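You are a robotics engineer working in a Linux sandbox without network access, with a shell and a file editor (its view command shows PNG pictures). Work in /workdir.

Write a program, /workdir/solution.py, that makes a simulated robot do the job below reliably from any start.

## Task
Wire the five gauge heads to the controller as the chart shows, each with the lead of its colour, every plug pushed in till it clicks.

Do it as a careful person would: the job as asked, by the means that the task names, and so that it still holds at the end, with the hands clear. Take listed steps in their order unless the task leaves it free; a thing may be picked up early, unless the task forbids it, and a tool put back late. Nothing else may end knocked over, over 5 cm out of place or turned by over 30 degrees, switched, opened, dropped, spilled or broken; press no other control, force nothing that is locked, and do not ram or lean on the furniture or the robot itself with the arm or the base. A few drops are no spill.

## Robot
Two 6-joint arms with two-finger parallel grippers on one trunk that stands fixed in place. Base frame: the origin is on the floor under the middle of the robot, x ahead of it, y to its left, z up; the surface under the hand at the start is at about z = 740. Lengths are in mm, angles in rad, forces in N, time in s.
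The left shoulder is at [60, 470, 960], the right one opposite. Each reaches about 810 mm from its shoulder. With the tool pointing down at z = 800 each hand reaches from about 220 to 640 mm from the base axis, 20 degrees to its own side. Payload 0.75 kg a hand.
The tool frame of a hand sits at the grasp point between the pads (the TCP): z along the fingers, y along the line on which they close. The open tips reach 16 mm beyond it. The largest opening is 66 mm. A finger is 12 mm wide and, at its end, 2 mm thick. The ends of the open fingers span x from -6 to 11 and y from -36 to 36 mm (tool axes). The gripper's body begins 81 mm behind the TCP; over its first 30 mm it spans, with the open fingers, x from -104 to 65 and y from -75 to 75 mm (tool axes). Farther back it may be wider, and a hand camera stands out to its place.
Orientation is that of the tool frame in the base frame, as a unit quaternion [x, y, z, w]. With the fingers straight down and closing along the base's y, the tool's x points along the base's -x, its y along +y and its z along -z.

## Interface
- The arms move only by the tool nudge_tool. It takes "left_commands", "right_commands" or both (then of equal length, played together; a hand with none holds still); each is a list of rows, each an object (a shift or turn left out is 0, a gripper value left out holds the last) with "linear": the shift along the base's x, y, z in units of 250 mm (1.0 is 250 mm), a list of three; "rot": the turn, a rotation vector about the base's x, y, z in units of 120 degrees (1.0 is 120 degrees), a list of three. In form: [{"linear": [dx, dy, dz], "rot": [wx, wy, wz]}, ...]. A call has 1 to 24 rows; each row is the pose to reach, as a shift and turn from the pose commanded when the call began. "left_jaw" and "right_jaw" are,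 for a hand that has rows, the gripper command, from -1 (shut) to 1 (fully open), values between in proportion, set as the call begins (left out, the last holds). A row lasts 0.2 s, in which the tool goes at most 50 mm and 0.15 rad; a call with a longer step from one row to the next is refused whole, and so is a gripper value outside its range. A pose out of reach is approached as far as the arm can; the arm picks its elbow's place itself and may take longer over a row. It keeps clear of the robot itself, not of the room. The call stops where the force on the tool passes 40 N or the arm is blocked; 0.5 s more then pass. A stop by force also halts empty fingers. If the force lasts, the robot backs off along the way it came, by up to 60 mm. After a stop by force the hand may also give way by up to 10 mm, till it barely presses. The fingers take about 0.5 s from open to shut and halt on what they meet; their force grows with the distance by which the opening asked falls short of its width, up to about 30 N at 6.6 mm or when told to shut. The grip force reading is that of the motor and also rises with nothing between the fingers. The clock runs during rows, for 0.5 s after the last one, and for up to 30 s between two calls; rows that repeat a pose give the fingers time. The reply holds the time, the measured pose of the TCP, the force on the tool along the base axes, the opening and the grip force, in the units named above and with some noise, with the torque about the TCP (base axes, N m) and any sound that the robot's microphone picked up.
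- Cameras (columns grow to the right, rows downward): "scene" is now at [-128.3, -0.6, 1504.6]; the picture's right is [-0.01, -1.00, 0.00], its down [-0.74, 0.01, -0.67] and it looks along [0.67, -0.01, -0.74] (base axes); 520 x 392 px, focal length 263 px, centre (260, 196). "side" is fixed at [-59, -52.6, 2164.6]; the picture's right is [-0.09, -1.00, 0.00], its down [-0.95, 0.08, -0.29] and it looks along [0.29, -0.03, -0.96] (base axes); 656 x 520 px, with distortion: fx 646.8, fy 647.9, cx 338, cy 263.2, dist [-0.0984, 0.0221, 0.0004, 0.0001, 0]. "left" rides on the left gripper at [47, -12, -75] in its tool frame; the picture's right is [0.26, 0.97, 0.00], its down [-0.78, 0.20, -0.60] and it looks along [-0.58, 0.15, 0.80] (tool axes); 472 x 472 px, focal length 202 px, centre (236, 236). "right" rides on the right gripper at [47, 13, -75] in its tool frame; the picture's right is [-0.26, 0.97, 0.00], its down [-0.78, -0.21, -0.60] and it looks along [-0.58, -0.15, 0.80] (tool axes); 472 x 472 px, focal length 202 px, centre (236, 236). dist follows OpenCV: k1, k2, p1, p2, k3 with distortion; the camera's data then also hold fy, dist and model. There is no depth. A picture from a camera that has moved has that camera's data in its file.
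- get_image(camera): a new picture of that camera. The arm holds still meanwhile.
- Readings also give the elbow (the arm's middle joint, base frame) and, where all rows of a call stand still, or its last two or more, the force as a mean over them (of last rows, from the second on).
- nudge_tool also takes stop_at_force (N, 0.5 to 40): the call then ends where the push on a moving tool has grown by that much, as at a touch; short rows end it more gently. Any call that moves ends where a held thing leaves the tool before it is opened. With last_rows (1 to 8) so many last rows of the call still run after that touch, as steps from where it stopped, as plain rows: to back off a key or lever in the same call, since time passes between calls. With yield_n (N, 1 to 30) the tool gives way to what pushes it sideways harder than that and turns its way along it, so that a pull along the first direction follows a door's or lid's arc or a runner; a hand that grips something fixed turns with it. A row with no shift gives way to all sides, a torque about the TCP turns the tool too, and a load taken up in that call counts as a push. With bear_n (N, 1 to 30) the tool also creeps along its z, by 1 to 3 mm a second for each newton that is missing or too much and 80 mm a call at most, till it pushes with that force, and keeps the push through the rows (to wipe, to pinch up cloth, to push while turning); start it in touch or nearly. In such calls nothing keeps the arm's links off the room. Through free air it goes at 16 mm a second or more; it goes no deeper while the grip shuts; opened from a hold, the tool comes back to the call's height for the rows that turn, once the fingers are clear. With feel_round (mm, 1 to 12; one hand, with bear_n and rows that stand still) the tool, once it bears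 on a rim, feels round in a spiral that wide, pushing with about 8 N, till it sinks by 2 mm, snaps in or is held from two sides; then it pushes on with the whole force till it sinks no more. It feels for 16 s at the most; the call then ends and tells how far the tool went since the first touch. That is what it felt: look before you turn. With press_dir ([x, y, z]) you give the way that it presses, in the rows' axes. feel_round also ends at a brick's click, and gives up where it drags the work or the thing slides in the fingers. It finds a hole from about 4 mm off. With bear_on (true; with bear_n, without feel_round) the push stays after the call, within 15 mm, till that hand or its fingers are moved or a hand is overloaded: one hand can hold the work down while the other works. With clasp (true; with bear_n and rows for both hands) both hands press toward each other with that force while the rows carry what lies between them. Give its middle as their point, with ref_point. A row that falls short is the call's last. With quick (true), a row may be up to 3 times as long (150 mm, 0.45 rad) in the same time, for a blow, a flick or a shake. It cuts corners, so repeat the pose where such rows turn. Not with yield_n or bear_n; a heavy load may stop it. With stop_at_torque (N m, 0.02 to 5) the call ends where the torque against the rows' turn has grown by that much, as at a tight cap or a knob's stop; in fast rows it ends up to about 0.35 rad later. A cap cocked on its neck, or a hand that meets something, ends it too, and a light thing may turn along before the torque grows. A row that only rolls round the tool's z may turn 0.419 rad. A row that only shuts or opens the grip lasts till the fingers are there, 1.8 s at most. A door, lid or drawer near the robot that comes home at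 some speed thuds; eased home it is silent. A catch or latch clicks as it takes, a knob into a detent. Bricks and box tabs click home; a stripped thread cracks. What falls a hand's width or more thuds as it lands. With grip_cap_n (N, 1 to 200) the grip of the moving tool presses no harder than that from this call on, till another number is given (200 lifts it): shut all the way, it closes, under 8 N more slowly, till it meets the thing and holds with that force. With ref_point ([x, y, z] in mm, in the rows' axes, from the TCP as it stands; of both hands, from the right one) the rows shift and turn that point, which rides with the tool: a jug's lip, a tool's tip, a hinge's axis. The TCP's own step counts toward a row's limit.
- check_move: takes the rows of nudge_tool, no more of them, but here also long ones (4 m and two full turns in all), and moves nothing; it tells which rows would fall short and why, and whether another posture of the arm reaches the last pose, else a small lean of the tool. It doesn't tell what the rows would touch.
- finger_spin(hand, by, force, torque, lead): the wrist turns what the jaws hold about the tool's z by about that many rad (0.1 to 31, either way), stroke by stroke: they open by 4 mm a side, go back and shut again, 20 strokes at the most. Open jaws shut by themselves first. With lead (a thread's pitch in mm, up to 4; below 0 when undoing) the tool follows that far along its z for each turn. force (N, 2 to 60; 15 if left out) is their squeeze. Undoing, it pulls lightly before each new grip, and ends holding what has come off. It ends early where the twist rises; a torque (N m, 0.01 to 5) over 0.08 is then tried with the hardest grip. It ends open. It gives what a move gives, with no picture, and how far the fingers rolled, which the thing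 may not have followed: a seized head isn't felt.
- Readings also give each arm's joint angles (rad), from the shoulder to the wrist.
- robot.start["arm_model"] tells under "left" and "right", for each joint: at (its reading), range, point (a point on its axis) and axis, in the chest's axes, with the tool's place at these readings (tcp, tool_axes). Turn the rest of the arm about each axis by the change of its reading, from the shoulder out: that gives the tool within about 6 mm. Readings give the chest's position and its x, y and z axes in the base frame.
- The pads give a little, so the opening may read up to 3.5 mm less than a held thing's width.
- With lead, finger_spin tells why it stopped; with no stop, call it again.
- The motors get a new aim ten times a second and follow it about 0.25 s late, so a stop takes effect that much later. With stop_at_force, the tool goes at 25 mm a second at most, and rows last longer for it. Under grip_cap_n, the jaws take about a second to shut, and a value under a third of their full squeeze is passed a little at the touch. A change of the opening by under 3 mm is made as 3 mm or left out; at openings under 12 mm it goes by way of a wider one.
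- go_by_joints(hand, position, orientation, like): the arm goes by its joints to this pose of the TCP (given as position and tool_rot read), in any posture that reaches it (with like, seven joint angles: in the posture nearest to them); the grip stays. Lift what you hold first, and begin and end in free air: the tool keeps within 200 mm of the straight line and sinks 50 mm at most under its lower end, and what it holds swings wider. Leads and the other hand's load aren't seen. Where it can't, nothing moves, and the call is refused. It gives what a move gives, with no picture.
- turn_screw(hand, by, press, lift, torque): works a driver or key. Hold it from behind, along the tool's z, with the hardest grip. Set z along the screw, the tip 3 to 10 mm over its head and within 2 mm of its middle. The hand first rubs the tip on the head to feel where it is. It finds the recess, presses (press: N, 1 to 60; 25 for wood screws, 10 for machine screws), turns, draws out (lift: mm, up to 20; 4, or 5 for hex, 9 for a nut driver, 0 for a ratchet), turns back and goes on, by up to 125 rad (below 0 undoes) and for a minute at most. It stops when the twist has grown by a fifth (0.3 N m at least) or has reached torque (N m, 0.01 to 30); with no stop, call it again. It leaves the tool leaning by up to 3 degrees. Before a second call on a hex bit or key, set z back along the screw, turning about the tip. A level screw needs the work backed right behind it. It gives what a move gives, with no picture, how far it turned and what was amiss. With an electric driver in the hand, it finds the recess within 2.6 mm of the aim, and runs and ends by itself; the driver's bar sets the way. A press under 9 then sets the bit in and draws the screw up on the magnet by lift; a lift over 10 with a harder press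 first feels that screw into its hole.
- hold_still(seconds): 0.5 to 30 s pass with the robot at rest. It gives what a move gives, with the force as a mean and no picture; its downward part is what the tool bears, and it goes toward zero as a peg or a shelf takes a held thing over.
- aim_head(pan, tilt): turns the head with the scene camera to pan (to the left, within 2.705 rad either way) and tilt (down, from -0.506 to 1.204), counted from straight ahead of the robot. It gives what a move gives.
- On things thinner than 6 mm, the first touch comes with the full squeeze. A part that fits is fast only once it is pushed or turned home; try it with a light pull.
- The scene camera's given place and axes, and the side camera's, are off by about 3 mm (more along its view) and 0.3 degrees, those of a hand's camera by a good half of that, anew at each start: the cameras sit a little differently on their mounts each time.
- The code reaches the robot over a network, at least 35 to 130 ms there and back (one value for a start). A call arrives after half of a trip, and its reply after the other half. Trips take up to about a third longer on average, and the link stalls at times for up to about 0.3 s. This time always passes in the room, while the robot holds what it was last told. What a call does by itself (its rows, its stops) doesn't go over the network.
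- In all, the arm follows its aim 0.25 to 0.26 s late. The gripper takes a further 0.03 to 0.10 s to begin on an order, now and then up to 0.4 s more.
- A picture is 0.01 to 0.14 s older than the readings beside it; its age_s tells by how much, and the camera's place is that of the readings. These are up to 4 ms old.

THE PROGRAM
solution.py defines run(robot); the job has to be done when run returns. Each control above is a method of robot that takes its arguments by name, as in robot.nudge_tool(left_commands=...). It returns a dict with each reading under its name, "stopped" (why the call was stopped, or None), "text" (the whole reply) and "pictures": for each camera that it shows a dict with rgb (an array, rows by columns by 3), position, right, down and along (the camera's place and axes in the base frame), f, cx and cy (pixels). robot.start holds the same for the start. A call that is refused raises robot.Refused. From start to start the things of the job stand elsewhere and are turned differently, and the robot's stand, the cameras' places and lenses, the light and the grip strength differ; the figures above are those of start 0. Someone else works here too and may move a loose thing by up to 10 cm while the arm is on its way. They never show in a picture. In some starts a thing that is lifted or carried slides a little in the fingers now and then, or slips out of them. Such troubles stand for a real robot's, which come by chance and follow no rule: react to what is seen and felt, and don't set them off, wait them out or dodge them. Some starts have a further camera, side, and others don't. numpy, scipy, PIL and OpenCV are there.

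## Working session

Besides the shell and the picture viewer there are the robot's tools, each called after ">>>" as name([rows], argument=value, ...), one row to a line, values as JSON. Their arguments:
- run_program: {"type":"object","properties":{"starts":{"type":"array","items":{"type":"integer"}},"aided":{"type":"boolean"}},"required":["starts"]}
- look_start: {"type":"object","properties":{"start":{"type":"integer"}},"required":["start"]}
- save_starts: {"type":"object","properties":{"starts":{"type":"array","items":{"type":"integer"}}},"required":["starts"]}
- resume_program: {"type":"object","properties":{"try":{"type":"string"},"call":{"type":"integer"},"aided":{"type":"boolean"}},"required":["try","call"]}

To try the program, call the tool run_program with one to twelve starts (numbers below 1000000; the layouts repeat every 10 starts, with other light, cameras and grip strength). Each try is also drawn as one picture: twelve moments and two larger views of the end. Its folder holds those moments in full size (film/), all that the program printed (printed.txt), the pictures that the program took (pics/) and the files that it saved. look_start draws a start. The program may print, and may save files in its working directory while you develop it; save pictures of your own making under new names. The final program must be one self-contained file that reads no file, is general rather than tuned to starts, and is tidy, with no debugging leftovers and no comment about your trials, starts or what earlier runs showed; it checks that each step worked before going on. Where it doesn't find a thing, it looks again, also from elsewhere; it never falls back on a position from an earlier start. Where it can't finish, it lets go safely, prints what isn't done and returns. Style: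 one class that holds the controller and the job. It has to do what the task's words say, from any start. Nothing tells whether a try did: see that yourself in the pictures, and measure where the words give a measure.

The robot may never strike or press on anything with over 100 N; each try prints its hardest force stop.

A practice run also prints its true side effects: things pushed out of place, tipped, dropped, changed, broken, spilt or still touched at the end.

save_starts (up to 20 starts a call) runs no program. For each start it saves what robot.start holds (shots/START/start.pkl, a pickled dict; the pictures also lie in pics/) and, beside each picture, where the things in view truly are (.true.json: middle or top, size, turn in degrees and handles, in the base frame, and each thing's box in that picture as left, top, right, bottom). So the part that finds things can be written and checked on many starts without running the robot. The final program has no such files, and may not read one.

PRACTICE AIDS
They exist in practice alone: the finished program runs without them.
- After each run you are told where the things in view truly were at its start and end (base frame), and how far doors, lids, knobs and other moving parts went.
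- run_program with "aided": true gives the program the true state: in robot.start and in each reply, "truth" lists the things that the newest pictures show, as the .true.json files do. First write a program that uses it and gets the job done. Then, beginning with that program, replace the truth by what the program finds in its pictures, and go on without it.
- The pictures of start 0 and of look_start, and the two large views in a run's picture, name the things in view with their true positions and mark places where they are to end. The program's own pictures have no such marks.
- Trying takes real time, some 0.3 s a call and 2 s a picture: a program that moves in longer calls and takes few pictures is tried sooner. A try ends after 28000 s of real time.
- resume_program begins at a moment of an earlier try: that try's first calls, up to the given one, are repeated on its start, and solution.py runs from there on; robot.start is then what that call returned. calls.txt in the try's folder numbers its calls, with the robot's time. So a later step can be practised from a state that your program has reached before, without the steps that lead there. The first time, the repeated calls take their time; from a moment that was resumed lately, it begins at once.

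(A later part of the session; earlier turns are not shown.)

```bash
cd /workdir; cat src/40_job.py
```

```text
    # ---------------------------------------------------------------- the moves

    def lookout(self, hand, place):
        x, y, z, yaw, tilt = place
        return tool_frame([x, SIDE[hand] * y, z], SIDE[hand] * yaw, tilt)

    def rise(self, hand, height=845):
        """Bring a hand slowly up to about a height, drawing it in if it can't go straight up."""
        for inward in (0, 0, 25, 60):
            tool = self.tool(hand)
            outward = self.wrist_offset(hand, tool)[:2]
            step = [*-inward * outward / np.linalg.norm(outward), height - tool[2, 3]]
            if step[2] < 30 or self.go(hand, moved(tool, step), pace=25):
                break

    def withdraw(self, hand):
        """Take an open hand up so high that a lead which hangs round a finger slides off."""
        self.rise(hand, 935)
        self.rise(hand)

    def travel(self, hand, pose, opening=None, pace=40., alone=True):
        """Swing a hand to a raised pose, over whatever stands between, with the other hand out of its way."""
        other = HANDS[1 - HANDS.index(hand)]
        if alone and SIDE[other] * self.tool(other)[1, 3] < 385:
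            self.park(other)
        arm, joints = self.arms[hand], self.posture(hand, pose, 0.1)
        if joints is None:
            return False
        ends = (self.tool(hand), pose)
        room = min(18, *(self.clearance(end, arm.width) for end in ends)) - 3
        floor = min(840, *(end[2, 3] for end in ends)) - 8
        for hop in (0, 25, 50, 90):
            if all(self.clearance(between, arm.width) >= room and between[2, 3] >= floor
                   for between in self.swing(hand, arm.joints, joints, hop, 20, self.true_forward)):
                break
        return self.drive(hand, joints, opening, pace, hop=hop)

    def park(self, hand):
        self.rise(hand)
        return any(self.travel(hand, self.lookout(hand, LOOKOUTS[0]), 66, alone=False) for _ in range(2))

    def holds_body(self, hand):
        """Whether the fingers are shut on a plug's body, one way or another."""
        return 11.5 < self.arms[hand].width < 18.5

    def holds_on_edge(self, hand):
        """Whether the fingers are shut across the thin side of a plug's body."""
        return 11.5 < self.arms[hand].width < 13.9

    def fit_held(self, view, colour, held):
        """Where the plug sits in the hand, by that hand's picture if it shows there."""
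        free = 1 - cv2.dilate(view.fingers[-SIDE[view.camera]], np.ones((5, 5)))
        shade, expected = self.shade(view.rgb, colour), view.tool @ held
        merit, best = 0.45, expected
        for along, pitch in ((0, 0), (-5, 0), (5, 0), (0, 12), (0, -12), (-10, 0), (10, 0), (-15, 0)):
            fit = self.fit_plug(view, shade, expected, [8, 1.5, 4, .04, .15, .03], free,
                                expected @ frame([along, 0, 0], turn('y', pitch)))
            if fit is not None and fit.quality + 0.15 * fit.nose > merit:
                merit, best = fit.quality + 0.15 * fit.nose, fit.pose
            if merit > 0.95:
                break
        return inverse(view.tool) @ best

    def note_tether(self, view, plug, held):
        """If another lead runs through the fingers over the held plug, note the sockets that it is plugged into."""
        top = project(view, apply(view.tool @ held, grid(np.arange(-14, 13), np.arange(-6, 7), [BODY[2]])))[None]
        weights = sample(view.free, top) + 1e-6
        shares = {colour: np.average(sample(self.likeness(view.rgb, colour), top), weights=weights)
                  for colour in COLOURS}
        if shares.pop(plug.colour) < 0.8 and len(self.laid[plug.colour]) < 4:
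            other = max(shares, key=shares.get)
            ends = [name for name in self.seated if self.seated[name] == other]
            if ends and self.way_round(ends, plug.pose) < SPAN:
                plug.tether = ends
                self.laid[plug.colour].append(plug.pose)

    @staticmethod
    def above(plug, grasp, up):
        return plug.pose @ moved(grasp.pose, up * grasp.away)

    def approach(self, plug, grasp):
        """Bring a hand just over a plug and look closely, or else from higher up; tell whether the plug is there."""
        hand, high = grasp.hand, self.above(plug, grasp, 90)
        if not (self.travel(hand, high, 44) and self.go(hand, self.above(plug, grasp, 42), pace=25)):
            return False
        if not grasp.on_body:
            return self.centre_on_lead(self.look(hand), plug, grasp.spot)
        return (self.examine(self.look(hand), plug)
                or self.go(hand, high, pace=25) and self.examine(self.look(hand), plug, range(0, 61, 12), 0.7))

    def pick(self, plug, grasp):
        """Take a plug off the table. Gives its pose in the tool's frame, or None with the hand empty."""
        hand, arm = grasp.hand, self.arms[grasp.hand]

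        def holding():
            return self.holds_body(hand) if grasp.on_body else 1.2 < arm.width < 11.5

        if (self.grasp_room(plug.pose, grasp) > 2.5
                and self.go(hand, self.above(plug, grasp, 17), grasp.opening, 12, within=2.5)
                and self.go(hand, self.above(plug, grasp, 0), pace=6, within=1.2)):
            held = inverse(self.tool(hand)) @ plug.pose
            held[1, 3] = 0
            self.grip(hand, 0)
            if holding():
                if self.go(hand, self.above(plug, grasp, 80), pace=20) and holding():
                    if not grasp.on_body:
                        return grasp.held
                    # The pads turn the body square to them.
                    held[:3, :3] = grasp.held[:3, :3] @ turn('y', plug.pitch)
                    if not self.holds_on_edge(hand):
                        view = self.look(hand)
                        held = self.fit_held(view, plug.colour, held)
                        self.note_tether(view, plug, held)
                    return held
                self.go(hand, self.above(plug, grasp, 3), pace=20)
            self.grip(hand, grasp.opening)
        self.go(hand, self.above(plug, grasp, 90), pace=25)
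        return None

    def set_down(self, hand, pose, drop=0):
        """Bring a hand to this pose, or as near the table as it can come, or drop mm higher; tell whether it came."""
        pose = moved(pose, [0, 0, drop + max(1, TABLE + 2.5 - self.hand_points(pose, 28)[:, 2].min())])
        if not (self.travel(hand, moved(pose, [0, 0, 65]), pace=25)
                and self.go(hand, moved(pose, [0, 0, 12]), pace=20)):
            return False
        self.go(hand, pose, pace=6, within=2)
        return True

    def lay_down(self, plug, grasp, held):
        """Put the held plug on the table, at the best place or else about where it lay, and let go.

        One that is held on edge is rolled over far enough to fall flat, back the way it came if the arm can.
        """
        hand = grasp.hand
        self.rise(hand)
        way = np.copysign(1, plug.roll - grasp.lean)
        rolls = way * np.array([55, -55, 45, -45]) if self.holds_on_edge(hand) else ()
        for roll in (*rolls, 0):
            rolled = held @ frame(rotation=turn('x', roll))
            place = self.choose_place(plug, hand, self.arms[hand].joints, rolled)[1]
            if place is not None and self.set_down(hand, place @ inverse(rolled), 10 if roll else 0):
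                break
        else:
            x, y = plug.pose[:2, 3]
            place = lying(np.clip(x, LEDGE[0] + 85, self.rig[0, 3] - 95), y, heading(plug.pose))
            if not self.set_down(hand, place @ inverse(held)):
                self.set_down(hand, self.above(plug, grasp, 0))
        self.grip(hand, 30)
        self.laid[plug.colour].append(place)
        plug.pose = place

    # -------------------------------------------------------------- the sockets

    def tip_error(self, hand, held, socket):
        """Where the plug's nose is, in the socket's frame."""
        return apply(inverse(socket) @ self.tool(hand) @ held, [TIP, 0, 0])

    def joints_at(self, hand, held, socket, depth, offset=(0, 0)):
        """The readings at which the held plug's nose is so deep in a socket, and so far off its axis."""
        pose = socket @ frame([depth - TIP, *offset]) @ inverse(held)
        return self.solve_joints(hand, pose, self.arms[hand].joints, self.true_forward)[0]

    def run_in(self, hand, held, socket, offset):
        """Lead the nose steadily up to a socket, every joint on one side of its friction. Gives their lag, or None."""
        arm = self.arms[hand]
        way = (self.joints_at(hand, held, socket, 0) > self.joints_at(hand, held, socket, -20)).astype(int)
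        if not self.drive(hand, self.joints_at(hand, held, socket, -21, offset), pace=4):
            return None
        lag = np.where((arm.way > 0) == way, arm.aim - arm.joints, arm.lag[way, np.arange(6)])
        for depth in (-17, -13.5, -10.5, -8, -6, -4.8, -4, -3.4):
            if not self.aim_at(hand, self.joints_at(hand, held, socket, depth, offset) + lag):
                return None
            lag += 0.65 * (arm.aim - arm.joints - lag)
            if depth > -7 and np.abs(self.tip_error(hand, held, socket)[1:] - offset).max() < 0.6:
                break
        return lag

    def press(self, hand, held, socket, offset, lag, limit=45):
        """Push the plug in with a force that grows as long as it is plainly entering; tell whether it clicked."""
        # A force along the socket's axis bends each joint by its share; commanding that keeps the hand on line.
        tool, rates, _ = self.true_forward(hand, self.arms[hand].joints)
        lever = apply(tool @ held, [TIP, 0, 0]) - tool[:3, 3]
        bend = (rates[:3].T + np.cross(rates[3:].T, lever)) @ socket[:3, 0] / STIFFNESS
        clicks, force, growth, depth = self.clicks, 0, 5, self.tip_error(hand, held, socket)[0]
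        for step in range(30):
            clicked = self.clicks > clicks
            ahead = min(depth, 9.5) + (4 if depth < -3 else 2.5)
            target = self.joints_at(hand, held, socket, ahead, offset * (depth < 1))
            unstopped = self.aim_at(hand, target + lag + (0.6 if clicked else 1) * force * bend)
            before, depth = depth, self.tip_error(hand, held, socket)[0]
            if clicked or not self.holds_body(hand) or not unstopped and (growth > 12 or depth < 3.5):
                break
            if not unstopped:
                force, growth = 10, growth + 5
            elif depth - before < 0.8 and step:
                force += growth
            if self.clicks == clicks and force > (10 if depth < 0.5 else 20 if depth < 3.5 else limit):
                break
        self.recover(hand)
        return self.clicks > clicks

    def leave_socket(self, hand):
        self.grip(hand, 27)
        self.go(hand, moved(self.tool(hand), [-14, 0, 42]), pace=12)

    def insert(self, hand, colour, held, name):
        """Take the held plug into a socket. Gives how it is held now, or None once it has left the hand."""
        socket = self.socket(name)

        def before(depth, up):
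            return socket @ frame([depth - TIP, 0, up]) @ inverse(held)

        if not self.travel(hand, before(-55, 30), pace=25):
            return held
        for offset in np.array(OFFSETS):
            for depth, up in ((-38, 24), (-31, 4)):
                if not (self.go(hand, before(depth, up), pace=12, within=3) and self.holds_body(hand)):
                    return held
                view = self.look(hand)
                rig = self.sight_rig(view)
                if rig is not None or up > 10:
                    socket = self.socket(name, rig)
                held = self.fit_held(view, colour, held)
                if not self.can_insert(hand, held, name):
                    return held
            lag = self.run_in(hand, held, socket, offset)
            if lag is not None and self.press(hand, held, socket, offset, lag):
                self.seated[name] = colour
                self.home.add(name)
            elif self.holds_body(hand):
                back = -(self.tip_error(hand, held, socket)[0] + 22) * socket[:3, 0]
                self.go(hand, moved(self.tool(hand), back), pace=5)
                if self.tip_error(hand, held, socket)[0] < -4:
                    continue
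            self.leave_socket(hand)
            return None
        return held

    def align(self, view, name):
        """Shift a picture so that the lettering over a socket lies where it should."""
        pose = inverse(self.rig) @ view.pose
        shifts = [pixel - project(view, point, pose) for point, pixel, _ in zip(*self.front_points(view, pose, 3))
                  if abs(point[1] - SOCKETS[name]) < 50 and point[2] > 0]
        if shifts:
            view.centre = view.centre + np.median(shifts, 0)

    def inspect(self, colour, name):
        """How far the plug of this colour stands out of a socket, seen from above, or None if there is none in it."""
        hand = self.socket_hand(name)
        seat = self.socket(name) @ frame([-BODY[0], 0, 0])
        for aside, back in ((12, -25), (35, -35), (-15, -15)):
            self.rise(hand)
            over = tool_frame(seat[:3, 3] + [back, SIDE[hand] * aside, 75], -15 * SIDE[hand], 12)
            if not self.travel(hand, over, 66):
                continue
            view = self.look(hand)
            self.align(view, name)
            like, fits = self.likeness(view.rgb, colour), []
            for out in (0, 5, 10):
                start = seat @ frame([-out, 0, 0])
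                fit = self.fit_plug(view, like, start, [5, 1, .25, .02, .02, .04], view.free, reaches=(4, 3, 2))
                rear = project(view, apply(start, grid([-12, -18, -24], [-2, 0, 2], [2])))
                if fit is not None and sample(like, rear[None]).mean() > 0.5:
                    fits.append(fit)
            fit = max(fits, key=lambda fit: fit.quality, default=None)
            if fits and fit.quality > 0.4:
                return -apply(inverse(self.socket(name)) @ fit.pose, [BODY[0], 0, 0])[0]
        return None

    def press_again(self, name, out):
        """Take hold of a plug that stands out of its socket and push it on; tell whether it clicked."""
        hand, socket, clicked = self.socket_hand(name), self.socket(name), False
        plug = socket @ frame([-BODY[0] - out, 0, 0])
        pose = plug @ self.grasp_of(self.best_tilt(name), along=1).pose
        if self.travel(hand, moved(pose, [-14, 0, 42]), 27) and self.go(hand, pose, pace=8, within=1):
            held = inverse(self.tool(hand)) @ plug
            self.grip(hand, 0)
            if self.holds_body(hand):
                lag = self.arms[hand].aim - self.arms[hand].joints
                clicked = self.press(hand, held, socket, np.zeros(2), lag, 25 if name in self.home else 45)
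        self.leave_socket(hand)
        return clicked

    def check_socket(self, colour, name):
        """Look whether a socket has its plug, push that on unless it has clicked and sits flush, and note how it is."""
        self.seated.pop(name, None)
        for presses in range(3):
            out = self.inspect(colour, name)
            if out is None or out > PLAY:
                self.home.discard(name)
            elif presses and out < FLUSH:
                self.home.add(name)
            if out is None or out < FLUSH and name in self.home or presses == 2:
                break
            if self.press_again(name, out):
                self.home.add(name)
        if out is not None:
            self.seated[name] = colour

    # ------------------------------------------------------------------ the job

    def learn_rig(self):
        """Find the rig with the head's camera, then learn both arms' errors from close pictures of it."""
        for hand in HANDS:
            self.recover(hand)
            self.go(hand, tool_frame([330, 430 * SIDE[hand], 950], 0, 10))
        for pan, tilt in ((0, .84), (.2, .7), (-.2, .7), (0, 1)):
            self.call('aim_head', pan=pan, tilt=tilt)
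            scene = self.look('scene')
            found = self.find_rig(scene)
            if found is not None and self.learn_arms(found):
                return scene
        return None

    def learn_arms(self, place):
        """Sight the rig from several sides with each hand; tell whether both have seen it well enough."""
        self.sightings, self.errors = [], np.zeros(len(self.errors))
        self.errors[:4] = self.errors_prior[:4] = *place[:2], TABLE + SOCKET_HEIGHT, place[2]
        self.calibrate()
        for hand in HANDS:
            far = SIDE[hand] * (self.rig[1, 3] + 20) + 220
            places = [(-110, far / 2 + 15, 880, 0, 20), (-90, far, 860, 0, 22), (-60, far - 40, 830, -30, 35),
                      (-60, 60, 830, 30, 35), (-50, 20, 825, 0, 40), (-80, max(far - 80, 90), 850, 60, 15)]
            for x, y, z, yaw, tilt in places:
                pose = self.lookout(hand, (self.rig[0, 3] + x, y, z, yaw, tilt))
                if (self.sightings or z > 840) and self.travel(hand, pose):
                    self.sight_rig(self.look(hand))
            self.park(hand)
        return all(sum(seen.hand == hand and seen.misfit < 6 for seen in self.sightings) > 2 for hand in HANDS)

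    def wire(self, colour, lay_out=False):
        """Plug both ends of a lead in, as far as that can be done now; or only lay it out ready for that."""
        for _ in range(4 if lay_out else 14):
            empty = [name for name in self.chart[colour] if name not in self.seated]
            step = self.next_step(colour, empty) if empty else None
            if step is None or lay_out and step[1].direct:
                return
            plug, grasp = step
            roll, height, examined = plug.roll, plug.pose[2, 3], plug.examined
            there = self.approach(plug, grasp)
            if there and not examined and (abs(plug.roll - roll) > 14 or abs(plug.pitch) > 8
                                           or plug.pose[2, 3] > height + 8 or self.grasp_room(plug.pose, grasp) < 3):
                self.go(grasp.hand, self.above(plug, grasp, 90), pace=25)
                continue
            held = self.pick(plug, grasp) if there else None
            if held is None:
                self.failed[colour].append(grasp.kind)
                self.withdraw(grasp.hand)
            else:
                self.deliver(plug, grasp, held)
            for other in self.loose:
                other.fresh, other.tether = False, []

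    def deliver(self, plug, grasp, held):
        """Put the held plug into its socket, or else lay it where it can be taken better."""
        hand, arm, origin = grasp.hand, self.arms[grasp.hand], self.above(plug, grasp, 90)
        if ((grasp.direct or plug.mate is None) and 14 < arm.width < 16 and self.can_insert(hand, held, plug.socket)
                and self.within_tether(plug, self.socket(plug.socket))):
            held = self.insert(hand, plug.colour, held, plug.socket)
        elif grasp.direct and not plug.tether:
            self.failed[plug.colour].append(grasp.kind)
        if held is not None and arm.width > 1.2:
            self.lay_down(plug, grasp, held)
        if plug.tether:
            # The caught lead slackens as the hand goes back the way it came.
            self.rise(hand)
            self.travel(hand, origin, 44, pace=15)
        self.withdraw(hand)
        if held is None:
            self.forget([plug])
            self.failed[plug.colour].clear()
            self.laid[plug.colour].clear()
            if plug.socket not in self.seated:
                self.check_socket(plug.colour, plug.socket)
        if plug.mate is not None and held is None:
            plug.mate.pose = trailed(plug.mate.pose, self.socket(plug.socket), SPAN)
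        elif plug.mate is not None:
            plug.mate.pose = trailed(plug.mate.pose, plug.pose, LENGTH)

    def urgency(self, colour):
        """How near the rig a lead has a loose plug, which the loops of wired leads would cover."""
        return max((plug.pose[0, 3] - max(0, abs(plug.pose[1, 3] - self.rig[1, 3] - 35) - 310) for plug in self.loose
                    if plug.colour == colour and plug.score > SURE), default=0)

    def wire_all(self):
        """Lay the leads out and wire them, then check every socket and make good what is amiss."""
        for hand in HANDS:
            for place in LOOKOUTS[1:] + LOOKOUTS[:1]:
                self.look_over(hand, place)
        for colour in sorted(COLOURS, key=self.urgency):
            self.wire(colour, lay_out=True)
        colours = {name: colour for colour, names in self.chart.items() for name in names}
        for _ in range(3):
            waiting = list(COLOURS)
            while waiting:
                colour = max(waiting, key=lambda colour: (not self.traps(colour), self.urgency(colour)))
                waiting.remove(colour)
                self.wire(colour)
            for name in sorted(SOCKETS, key=SOCKETS.get):
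                self.check_socket(colours[name], name)
            if len(self.home) == len(SOCKETS):
                break

    def let_go(self, hand):
        """Set down whatever a hand still holds, and take the hand clear."""
        if self.arms[hand].width < 18.5:
            tool = self.tool(hand)
            low = moved(tool, [0, 0, TABLE + 4 - self.hand_points(tool, 28)[:, 2].min()])
            if self.clearance(low, 28) > 20:
                self.go(hand, low, pace=15)
            self.grip(hand, 28)
            self.withdraw(hand)
        self.park(hand)

    def get_ready(self):
        """Find the rig and read the chart; tell whether both worked."""
        scene = self.learn_rig()
        if scene is None:
            print('The gauge heads and their controller were not found.')
            return False
        place = self.find_chart(scene)
        self.chart = self.read_chart(self.rig[:2, 3] + [220, 0] if place is None else place)
        if self.chart is None:
            print('The chart could not be read.')
        return self.chart is not None

    def run(self):
        """Do the job, taking it up again after a fault, and say how it stands."""
        for _ in range(3):
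            try:
                if self.chart or self.get_ready():
                    self.wire_all()
                    break
            except Exception as error:
                print(f'The work was interrupted: {error!r}')
            finally:
                for hand in HANDS if self.rig is not None else ():
                    self.let_go(hand)
        missing = [name for name in SOCKETS if name not in self.home]
        print(f'Not done: no plug is home in {", ".join(missing)}.' if missing else 'All ten plugs are home.')


def run(robot):
    Wiring(robot).run()
```

```bash
cd /workdir; cat src/30_plan.py
```

```text
    # ------------------------------------------------------------- the planning

    @staticmethod
    def hand_model():
        """Points on the shut hand in the tool's frame, and which way each goes as it opens."""
        rings = np.array(FINGER)
        points = []
        for z in np.r_[16.5, np.arange(10, -76, -6)]:
            x_from, x_to, inner, outer = (np.interp(-z, -rings[:, 0], rings[:, k]) for k in range(1, 5))
            points += [(x, side * y, z, side) for x in (x_from, (x_from + x_to) / 2, x_to) for y in (inner, outer)
                       for side in (1, -1)]
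        for low, high in HAND_BOXES:
            box = grid(*[np.linspace(a, b, int((b - a) / 13) + 2) for a, b in zip(low, high)])
            points += [(*p, 0) for p in box[((box == low) | (box == high)).sum(1) > 1]]
        points = np.array(points)
        return points[:, :3], points[:, 3]

    def hand_points(self, pose, opening):
        return apply(pose, self.hull + np.outer(self.hull_side, [0, opening / 2, 0]))

    def obstacles(self, boxes):
        """These boxes together with those of the seated plugs."""
        plugs = [((-42, SOCKETS[name] - 8, -7), (0, SOCKETS[name] + 8, 7)) for name in self.seated]
        return np.array(boxes + plugs, float)

    def clearance(self, pose, opening):
        """How far the hand is from the rig, the chart, the seated plugs and the robot's own front."""
        points = self.hand_points(pose, opening)
        ledge = np.hypot(*np.maximum(points[:, ::2] - LEDGE, 0).T).min()
        local, boxes = apply(inverse(self.rig), points)[:, None], self.obstacles(RIG_BOXES + [CHART_BOX])
        outside = np.maximum(np.maximum(boxes[:, 0] - local, local - boxes[:, 1]), 0)
        return min(ledge, np.sqrt((outside ** 2).sum(2).min()))

    def wrist_offset(self, hand, pose):
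        """Where the wrist is from the shoulder."""
        arm = self.arms[hand]
        return pose[:3, 3] - np.linalg.norm(arm.tool[:3, 3] - arm.points[4]) * pose[:3, 2] - arm.points[1]

    def posture(self, hand, pose, bend=0.2):
        """Joint readings for a true pose, elbow up and wrist bent down by bend at least, or None."""
        arm = self.arms[hand]
        wrist = self.wrist_offset(hand, pose)
        if np.linalg.norm(wrist) > 596:
            return None
        swing = np.arctan2(wrist[1], wrist[0])
        roll = (np.arctan2(-pose[0, 1], pose[1, 1]) - swing + np.pi) % (2 * np.pi) - np.pi
        guess = np.array([swing * np.sign(arm.axes[0, 2]), 0.5, 1.6, 0, 1., roll * np.sign(arm.axes[5, 2])])
        joints, miss = self.solve_joints(hand, pose, guess, self.true_forward)
        room = np.minimum(joints - arm.limits[:, 0], arm.limits[:, 1] - joints).min()
        return joints if miss < 1 and room > 0.07 and joints[4] > bend and abs(joints[3]) < 2.2 else None

    def spin(self, hand, joints):
        """About how far these joint angles turn the hand round the vertical, in degrees and unwrapped."""
        return np.degrees(joints[[0, 5]] @ np.sign(self.arms[hand].axes[[0, 5], 2]))

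    def strain(self, hand, pose):
        """A cost that grows as the arm nears the end of its reach."""
        return max(0, np.linalg.norm(self.wrist_offset(hand, pose)) - 555) / 12

    def socket(self, name, rig=None):
        return (self.rig if rig is None else rig) @ frame([0, SOCKETS[name], 0])

    def socket_hand(self, name):
        return 'left' if self.socket(name)[1, 3] > 0 else 'right'

    def can_insert(self, hand, held, name):
        """Whether this hand, holding a plug so, can take it into this socket."""
        socket = self.socket(name)
        if SIDE[hand] * socket[1, 3] < -12 or not 12 < np.degrees(np.arctan2(held[2, 0], -held[2, 2])) < 50:
            return False
        seat = socket @ frame([-BODY[0], 0, 0]) @ inverse(held)
        return (abs(held[1, 1]) > 0.99 and self.clearance(seat, 16) > 3.5
                and all(self.posture(hand, moved(seat, [x, 0, z]), 0.3) is not None for x, z in ((0, 0), (-65, 25))))

    def best_tilt(self, name):
        """The tilt of the hand that leaves the arm the most freedom at this socket."""
        aside = abs(self.socket(name)[1, 3])
        return 35 if aside < 190 else 28 if aside < 290 else 21

    def grasp_of(self, tilt, lean=0, along=4, high=0, flip=0, narrow=False, spot=None):
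        """A way to take a plug off the table: the tool's pose and its way up, in the plug's level frame.

        The fingers close on its body so far along it, or else on its lead at a spot.
        """
        on_body = spot is None
        spot = frame([along, 0, 0]) if on_body else spot
        pose, away = tool_frame([0, 0, 0], 180 * flip, tilt, lean), turn('ZX', 180 * flip, lean)[:, 2]
        opening = 19 if not on_body else 23 if narrow else 25 if lean else 28
        pose[:3, 3] = -16.5 * pose[:3, 2]
        lowest = self.hand_points(pose, opening)[:, 2].min()
        pose[:3, 3] += away / away[2] * ((1 if not on_body else 1.8 if lean else 2.8) + high - BODY[2] - lowest)
        return SimpleNamespace(pose=spot @ pose, away=spot[:3, :3] @ away, opening=opening, on_body=on_body, spot=spot,
                               kind=(along, high), tilt=tilt, lean=lean * (1 - 2 * flip), flip=flip)

    def grasp_room(self, plug, grasp):
        return min(self.clearance(plug @ moved(grasp.pose, up * grasp.away), opening)
                   for up, opening in ((0, grasp.opening), (18, grasp.opening), (42, 44), (90, 44)))

    def clear_grasps(self, plug):
        """The grasps of a loose plug that keep the hand clear: cost, whether fit for a socket, and which."""
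        others = [colour for colour in COLOURS if colour != plug.colour]
        beside = grid(np.arange(-7, 7, 2), [-15, -12, -9, 9, 12, 15], [0])
        spots, grasps = self.follow_lead(plug), []
        for along in (4, -3, -9, 10, *spots):
            spot = spots.get(along)
            crowding = self.covered(others, plug.pose @ self.grasp_of(0, along=along, spot=spot).spot, beside)
            leans = np.arange(-28, 29, 7) if spot is None else [-7, 0, 7]
            for tilt, lean, flip in grid([35, 28, 21, 10, 0], leans, [0, 1]):
                grasp = self.grasp_of(tilt, lean, along, 0, flip, spot=spot)
                room = self.grasp_room(plug.pose, grasp)
                skew = abs((grasp.lean - plug.roll + 90) % 180 - 90)
                if grasp.on_body:
                    fit = (0.2 * skew if skew < 25 else 9 if skew > 62 else 16) + 0.2 * abs(along - 4)
                else:
                    fit = 12 + 0.3 * abs(lean) - 0.02 * along
                for high in (0, 3)[:1 + grasp.on_body] if room > 3 else ():
                    cost = (fit + 0.08 * abs(lean) + 0.6 * high + 2 * flip + (25 - 4 * high) * crowding
                            + 0.8 * max(0, 12 - room) + 1.5 * max(0, 6 - room)
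                            + 6 * self.failed[plug.colour].count((along, high)))
                    direct = 18 < tilt + plug.pitch < 43 and skew < 25 and abs(along) < 5 and not flip
                    grasps.append((cost, direct, (tilt, lean, along, high, flip, crowding > 0.08 and skew < 15, spot)))
        return grasps

    def choose_grasp(self, plug, grasps, hand, direct):
        """The best of these grasps for a hand: to take the plug directly to its socket, or only to move it."""
        tilt, rate = (self.best_tilt(plug.socket), 0.12) if direct else (10, 0.05)
        ranked = sorted((cost + rate * abs(kind[0] + plug.pitch - tilt), kind) for cost, fit, kind in grasps
                        if fit or not direct)
        best = None
        for cost, kind in ranked:
            if best is not None and cost >= best.cost:
                break
            grasp = self.grasp_of(*kind)
            cost += self.strain(hand, plug.pose @ grasp.pose)
            if best is not None and cost >= best.cost:
                continue
            held = inverse(self.grasp_of(kind[0], 0, *kind[2:5]).pose)
            low, high = (self.posture(hand, self.above(plug, grasp, up)) for up in (0, 90))
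            if low is None or high is None or abs(self.spin(hand, high - low)) > 90:
                continue
            pitched = held @ frame(rotation=turn('y', plug.pitch))
            if not direct or abs(self.spin(hand, high)) < 175 and self.can_insert(hand, pitched, plug.socket):
                best = SimpleNamespace(cost=cost, direct=direct, hand=hand, held=held, joints=high, **vars(grasp))
        return best

    def awkward(self, pose, name):
        """A rough cost of taking a plug that lies so to this socket: its hand's reach, and the room round it."""
        reach = np.linalg.norm(self.wrist_offset(self.socket_hand(name), pose @ self.usual_grasp))
        x, y = pose[:2, 3] - self.rig[:2, 3]
        by_rig = max(0, x + 85) * (GAUGES['E'] - 70 < y < GAUGES['A'] + 70)
        by_ledge = max(0, LEDGE[0] + 78 - pose[0, 3])
        return min(12, max(0, reach - 540) / 8 + 12 * (reach > 594) + 0.2 * by_rig + 0.15 * by_ledge)

    def sequel(self, name, mate, mate_name):
        """A rough cost of what is left to do with a lead's other plug once one has gone into this socket."""
        socket = self.socket(name)
        return slack(distance(socket, mate)) + self.awkward(trailed(mate, socket, SPAN), mate_name)

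    def way_round(self, names, pose):
        """The length of lead from the plugs in these sockets to a pose."""
        return sum(distance(self.socket(name) @ frame([-42, 0, 0]), pose) for name in names)

    def within_tether(self, plug, pose):
        """Whether a plug can be taken to a pose without tugging at a lead that is caught in the fingers."""
        return self.way_round(plug.tether, pose) <= max(TAUT, self.way_round(plug.tether, plug.pose))

    def traps(self, colour):
        """Whether a lead, once wired, would lie over another's loose plug and hold it back from its socket."""
        ends = self.chart[colour]
        return any(self.way_round(ends, plug.pose) < LOOP
                   and all(self.way_round(ends, self.socket(name)) > TAUT for name in self.chart[plug.colour])
                   for plug in self.loose if plug.score > SURE)

    def outlook(self, plug, place, anchor):
        """A rough cost of wiring a lead after one of its plugs has been laid at a place; anchor is its seated end."""
        if plug.mate is not None:
            mate, mate_name = trailed(plug.mate.pose, place, LENGTH), plug.mate.socket
            return slack(distance(mate, place) + SPAN - LENGTH) + min(
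                self.awkward(place, plug.socket) + self.sequel(plug.socket, mate, mate_name),
                self.awkward(mate, mate_name) + self.sequel(mate_name, place, plug.socket))
        cost = self.awkward(place, plug.socket)
        if anchor is not None:
            # Taken round to the wrong side of its seated end, a lead would be wired with a loop in it.
            crossed = bearing(anchor, place) * bearing(anchor, self.socket(plug.socket)) < 0
            cost += slack(distance(anchor, place)) + 8 * crossed
        return cost

    def choose_place(self, plug, hand, joints, held):
        """The cost and pose of the best place for a plug that a hand holds at these joint angles, or (inf, None)."""
        anchor = next((self.socket(name) for name in self.seated if self.seated[name] == plug.colour), None)
        far_end = anchor if plug.mate is None else plug.mate.pose
        others = [other for other in COLOURS if other != plug.colour]
        footprint = grid(np.arange(-25, 30, 6), np.arange(-20, 21, 4), [0])
        taker, now, options = self.socket_hand(plug.socket), heading(plug.pose), []
        aside = np.arange(-ASIDE + max(self.rig[1, 3], 0), ASIDE + min(self.rig[1, 3], 0), 20)
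        for x, y in grid(np.arange(260, self.rig[0, 3] - 80, 20), aside):
            outward = now if far_end is None else bearing(far_end, lying(x, y, 0))
            for yaw in {np.clip(outward, -90, 90), np.clip(outward, -75, 75), np.clip(now, -90, 90)}:
                place = lying(x, y, yaw)
                tool = place @ inverse(held)
                cost = (distance(place, plug.pose) / 250 + abs(yaw - now) / 40 + min(abs(yaw - outward) / 30, 4)
                        + 2 * sum(distance(place, before) < 70 for before in self.laid[plug.colour])
                        + self.strain(hand, tool))
                taut = anchor is not None and distance(anchor, tool) + distance(tool, place) > SPAN - 12
                if cost < 15 and not taut and self.within_tether(plug, place):
                    cost += self.outlook(plug, place, anchor) + 25 * self.covered(others, place, footprint)
                    options.append((cost, place))
        for cost, place in sorted(options, key=lambda option: option[0])[:300]:
            poses = [(hand, place @ inverse(held)), (taker, place @ self.usual_grasp)]
            if all(self.clearance(pose, 30) > 22 for _, pose in poses):
                postures = [self.posture(who, moved(pose, [0, 0, up])) for who, pose in poses for up in (0, 90)]
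                if all(each is not None for each in postures) and abs(self.spin(hand, postures[1] - joints)) < 170:
                    return cost, place
        return np.inf, None

    def next_step(self, colour, sockets):
        """Which loose plug of a lead to take next and by what grasp, or None if there is no way on."""
        plugs = sorted(self.find_plugs(colour, len(sockets)), key=lambda plug: plug.pose[1, 3] + 2 * heading(plug.pose))
        names = sorted(sockets, key=SOCKETS.get)
        if len(plugs) == 1 and heading(plugs[0].pose) > 0:
            names.reverse()
        for plug, mate, name in zip(plugs, plugs[::-1], names):
            plug.socket, plug.mate = name, None if mate is plug else mate
        options = [(plug, self.clear_grasps(plug)) for plug in plugs]
        least, best = np.inf, None
        for hand, direct in ((None, True), *((hand, False) for hand in HANDS)):
            for plug, grasps in options:
                grasp = self.choose_grasp(plug, grasps, hand or self.socket_hand(plug.socket), direct)
                cost = np.inf if grasp is None else 0.6 * grasp.cost + (0 if direct else 4 + 2 * len(self.laid[colour]))
                if cost < least and not direct:
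                    cost += self.choose_place(plug, hand, grasp.joints, grasp.held)[0]
                elif cost < least and plug.mate is not None:
                    cost += self.sequel(plug.socket, plug.mate.pose, plug.mate.socket)
                if cost < least:
                    least, best = cost, (plug, grasp)
        return best
```

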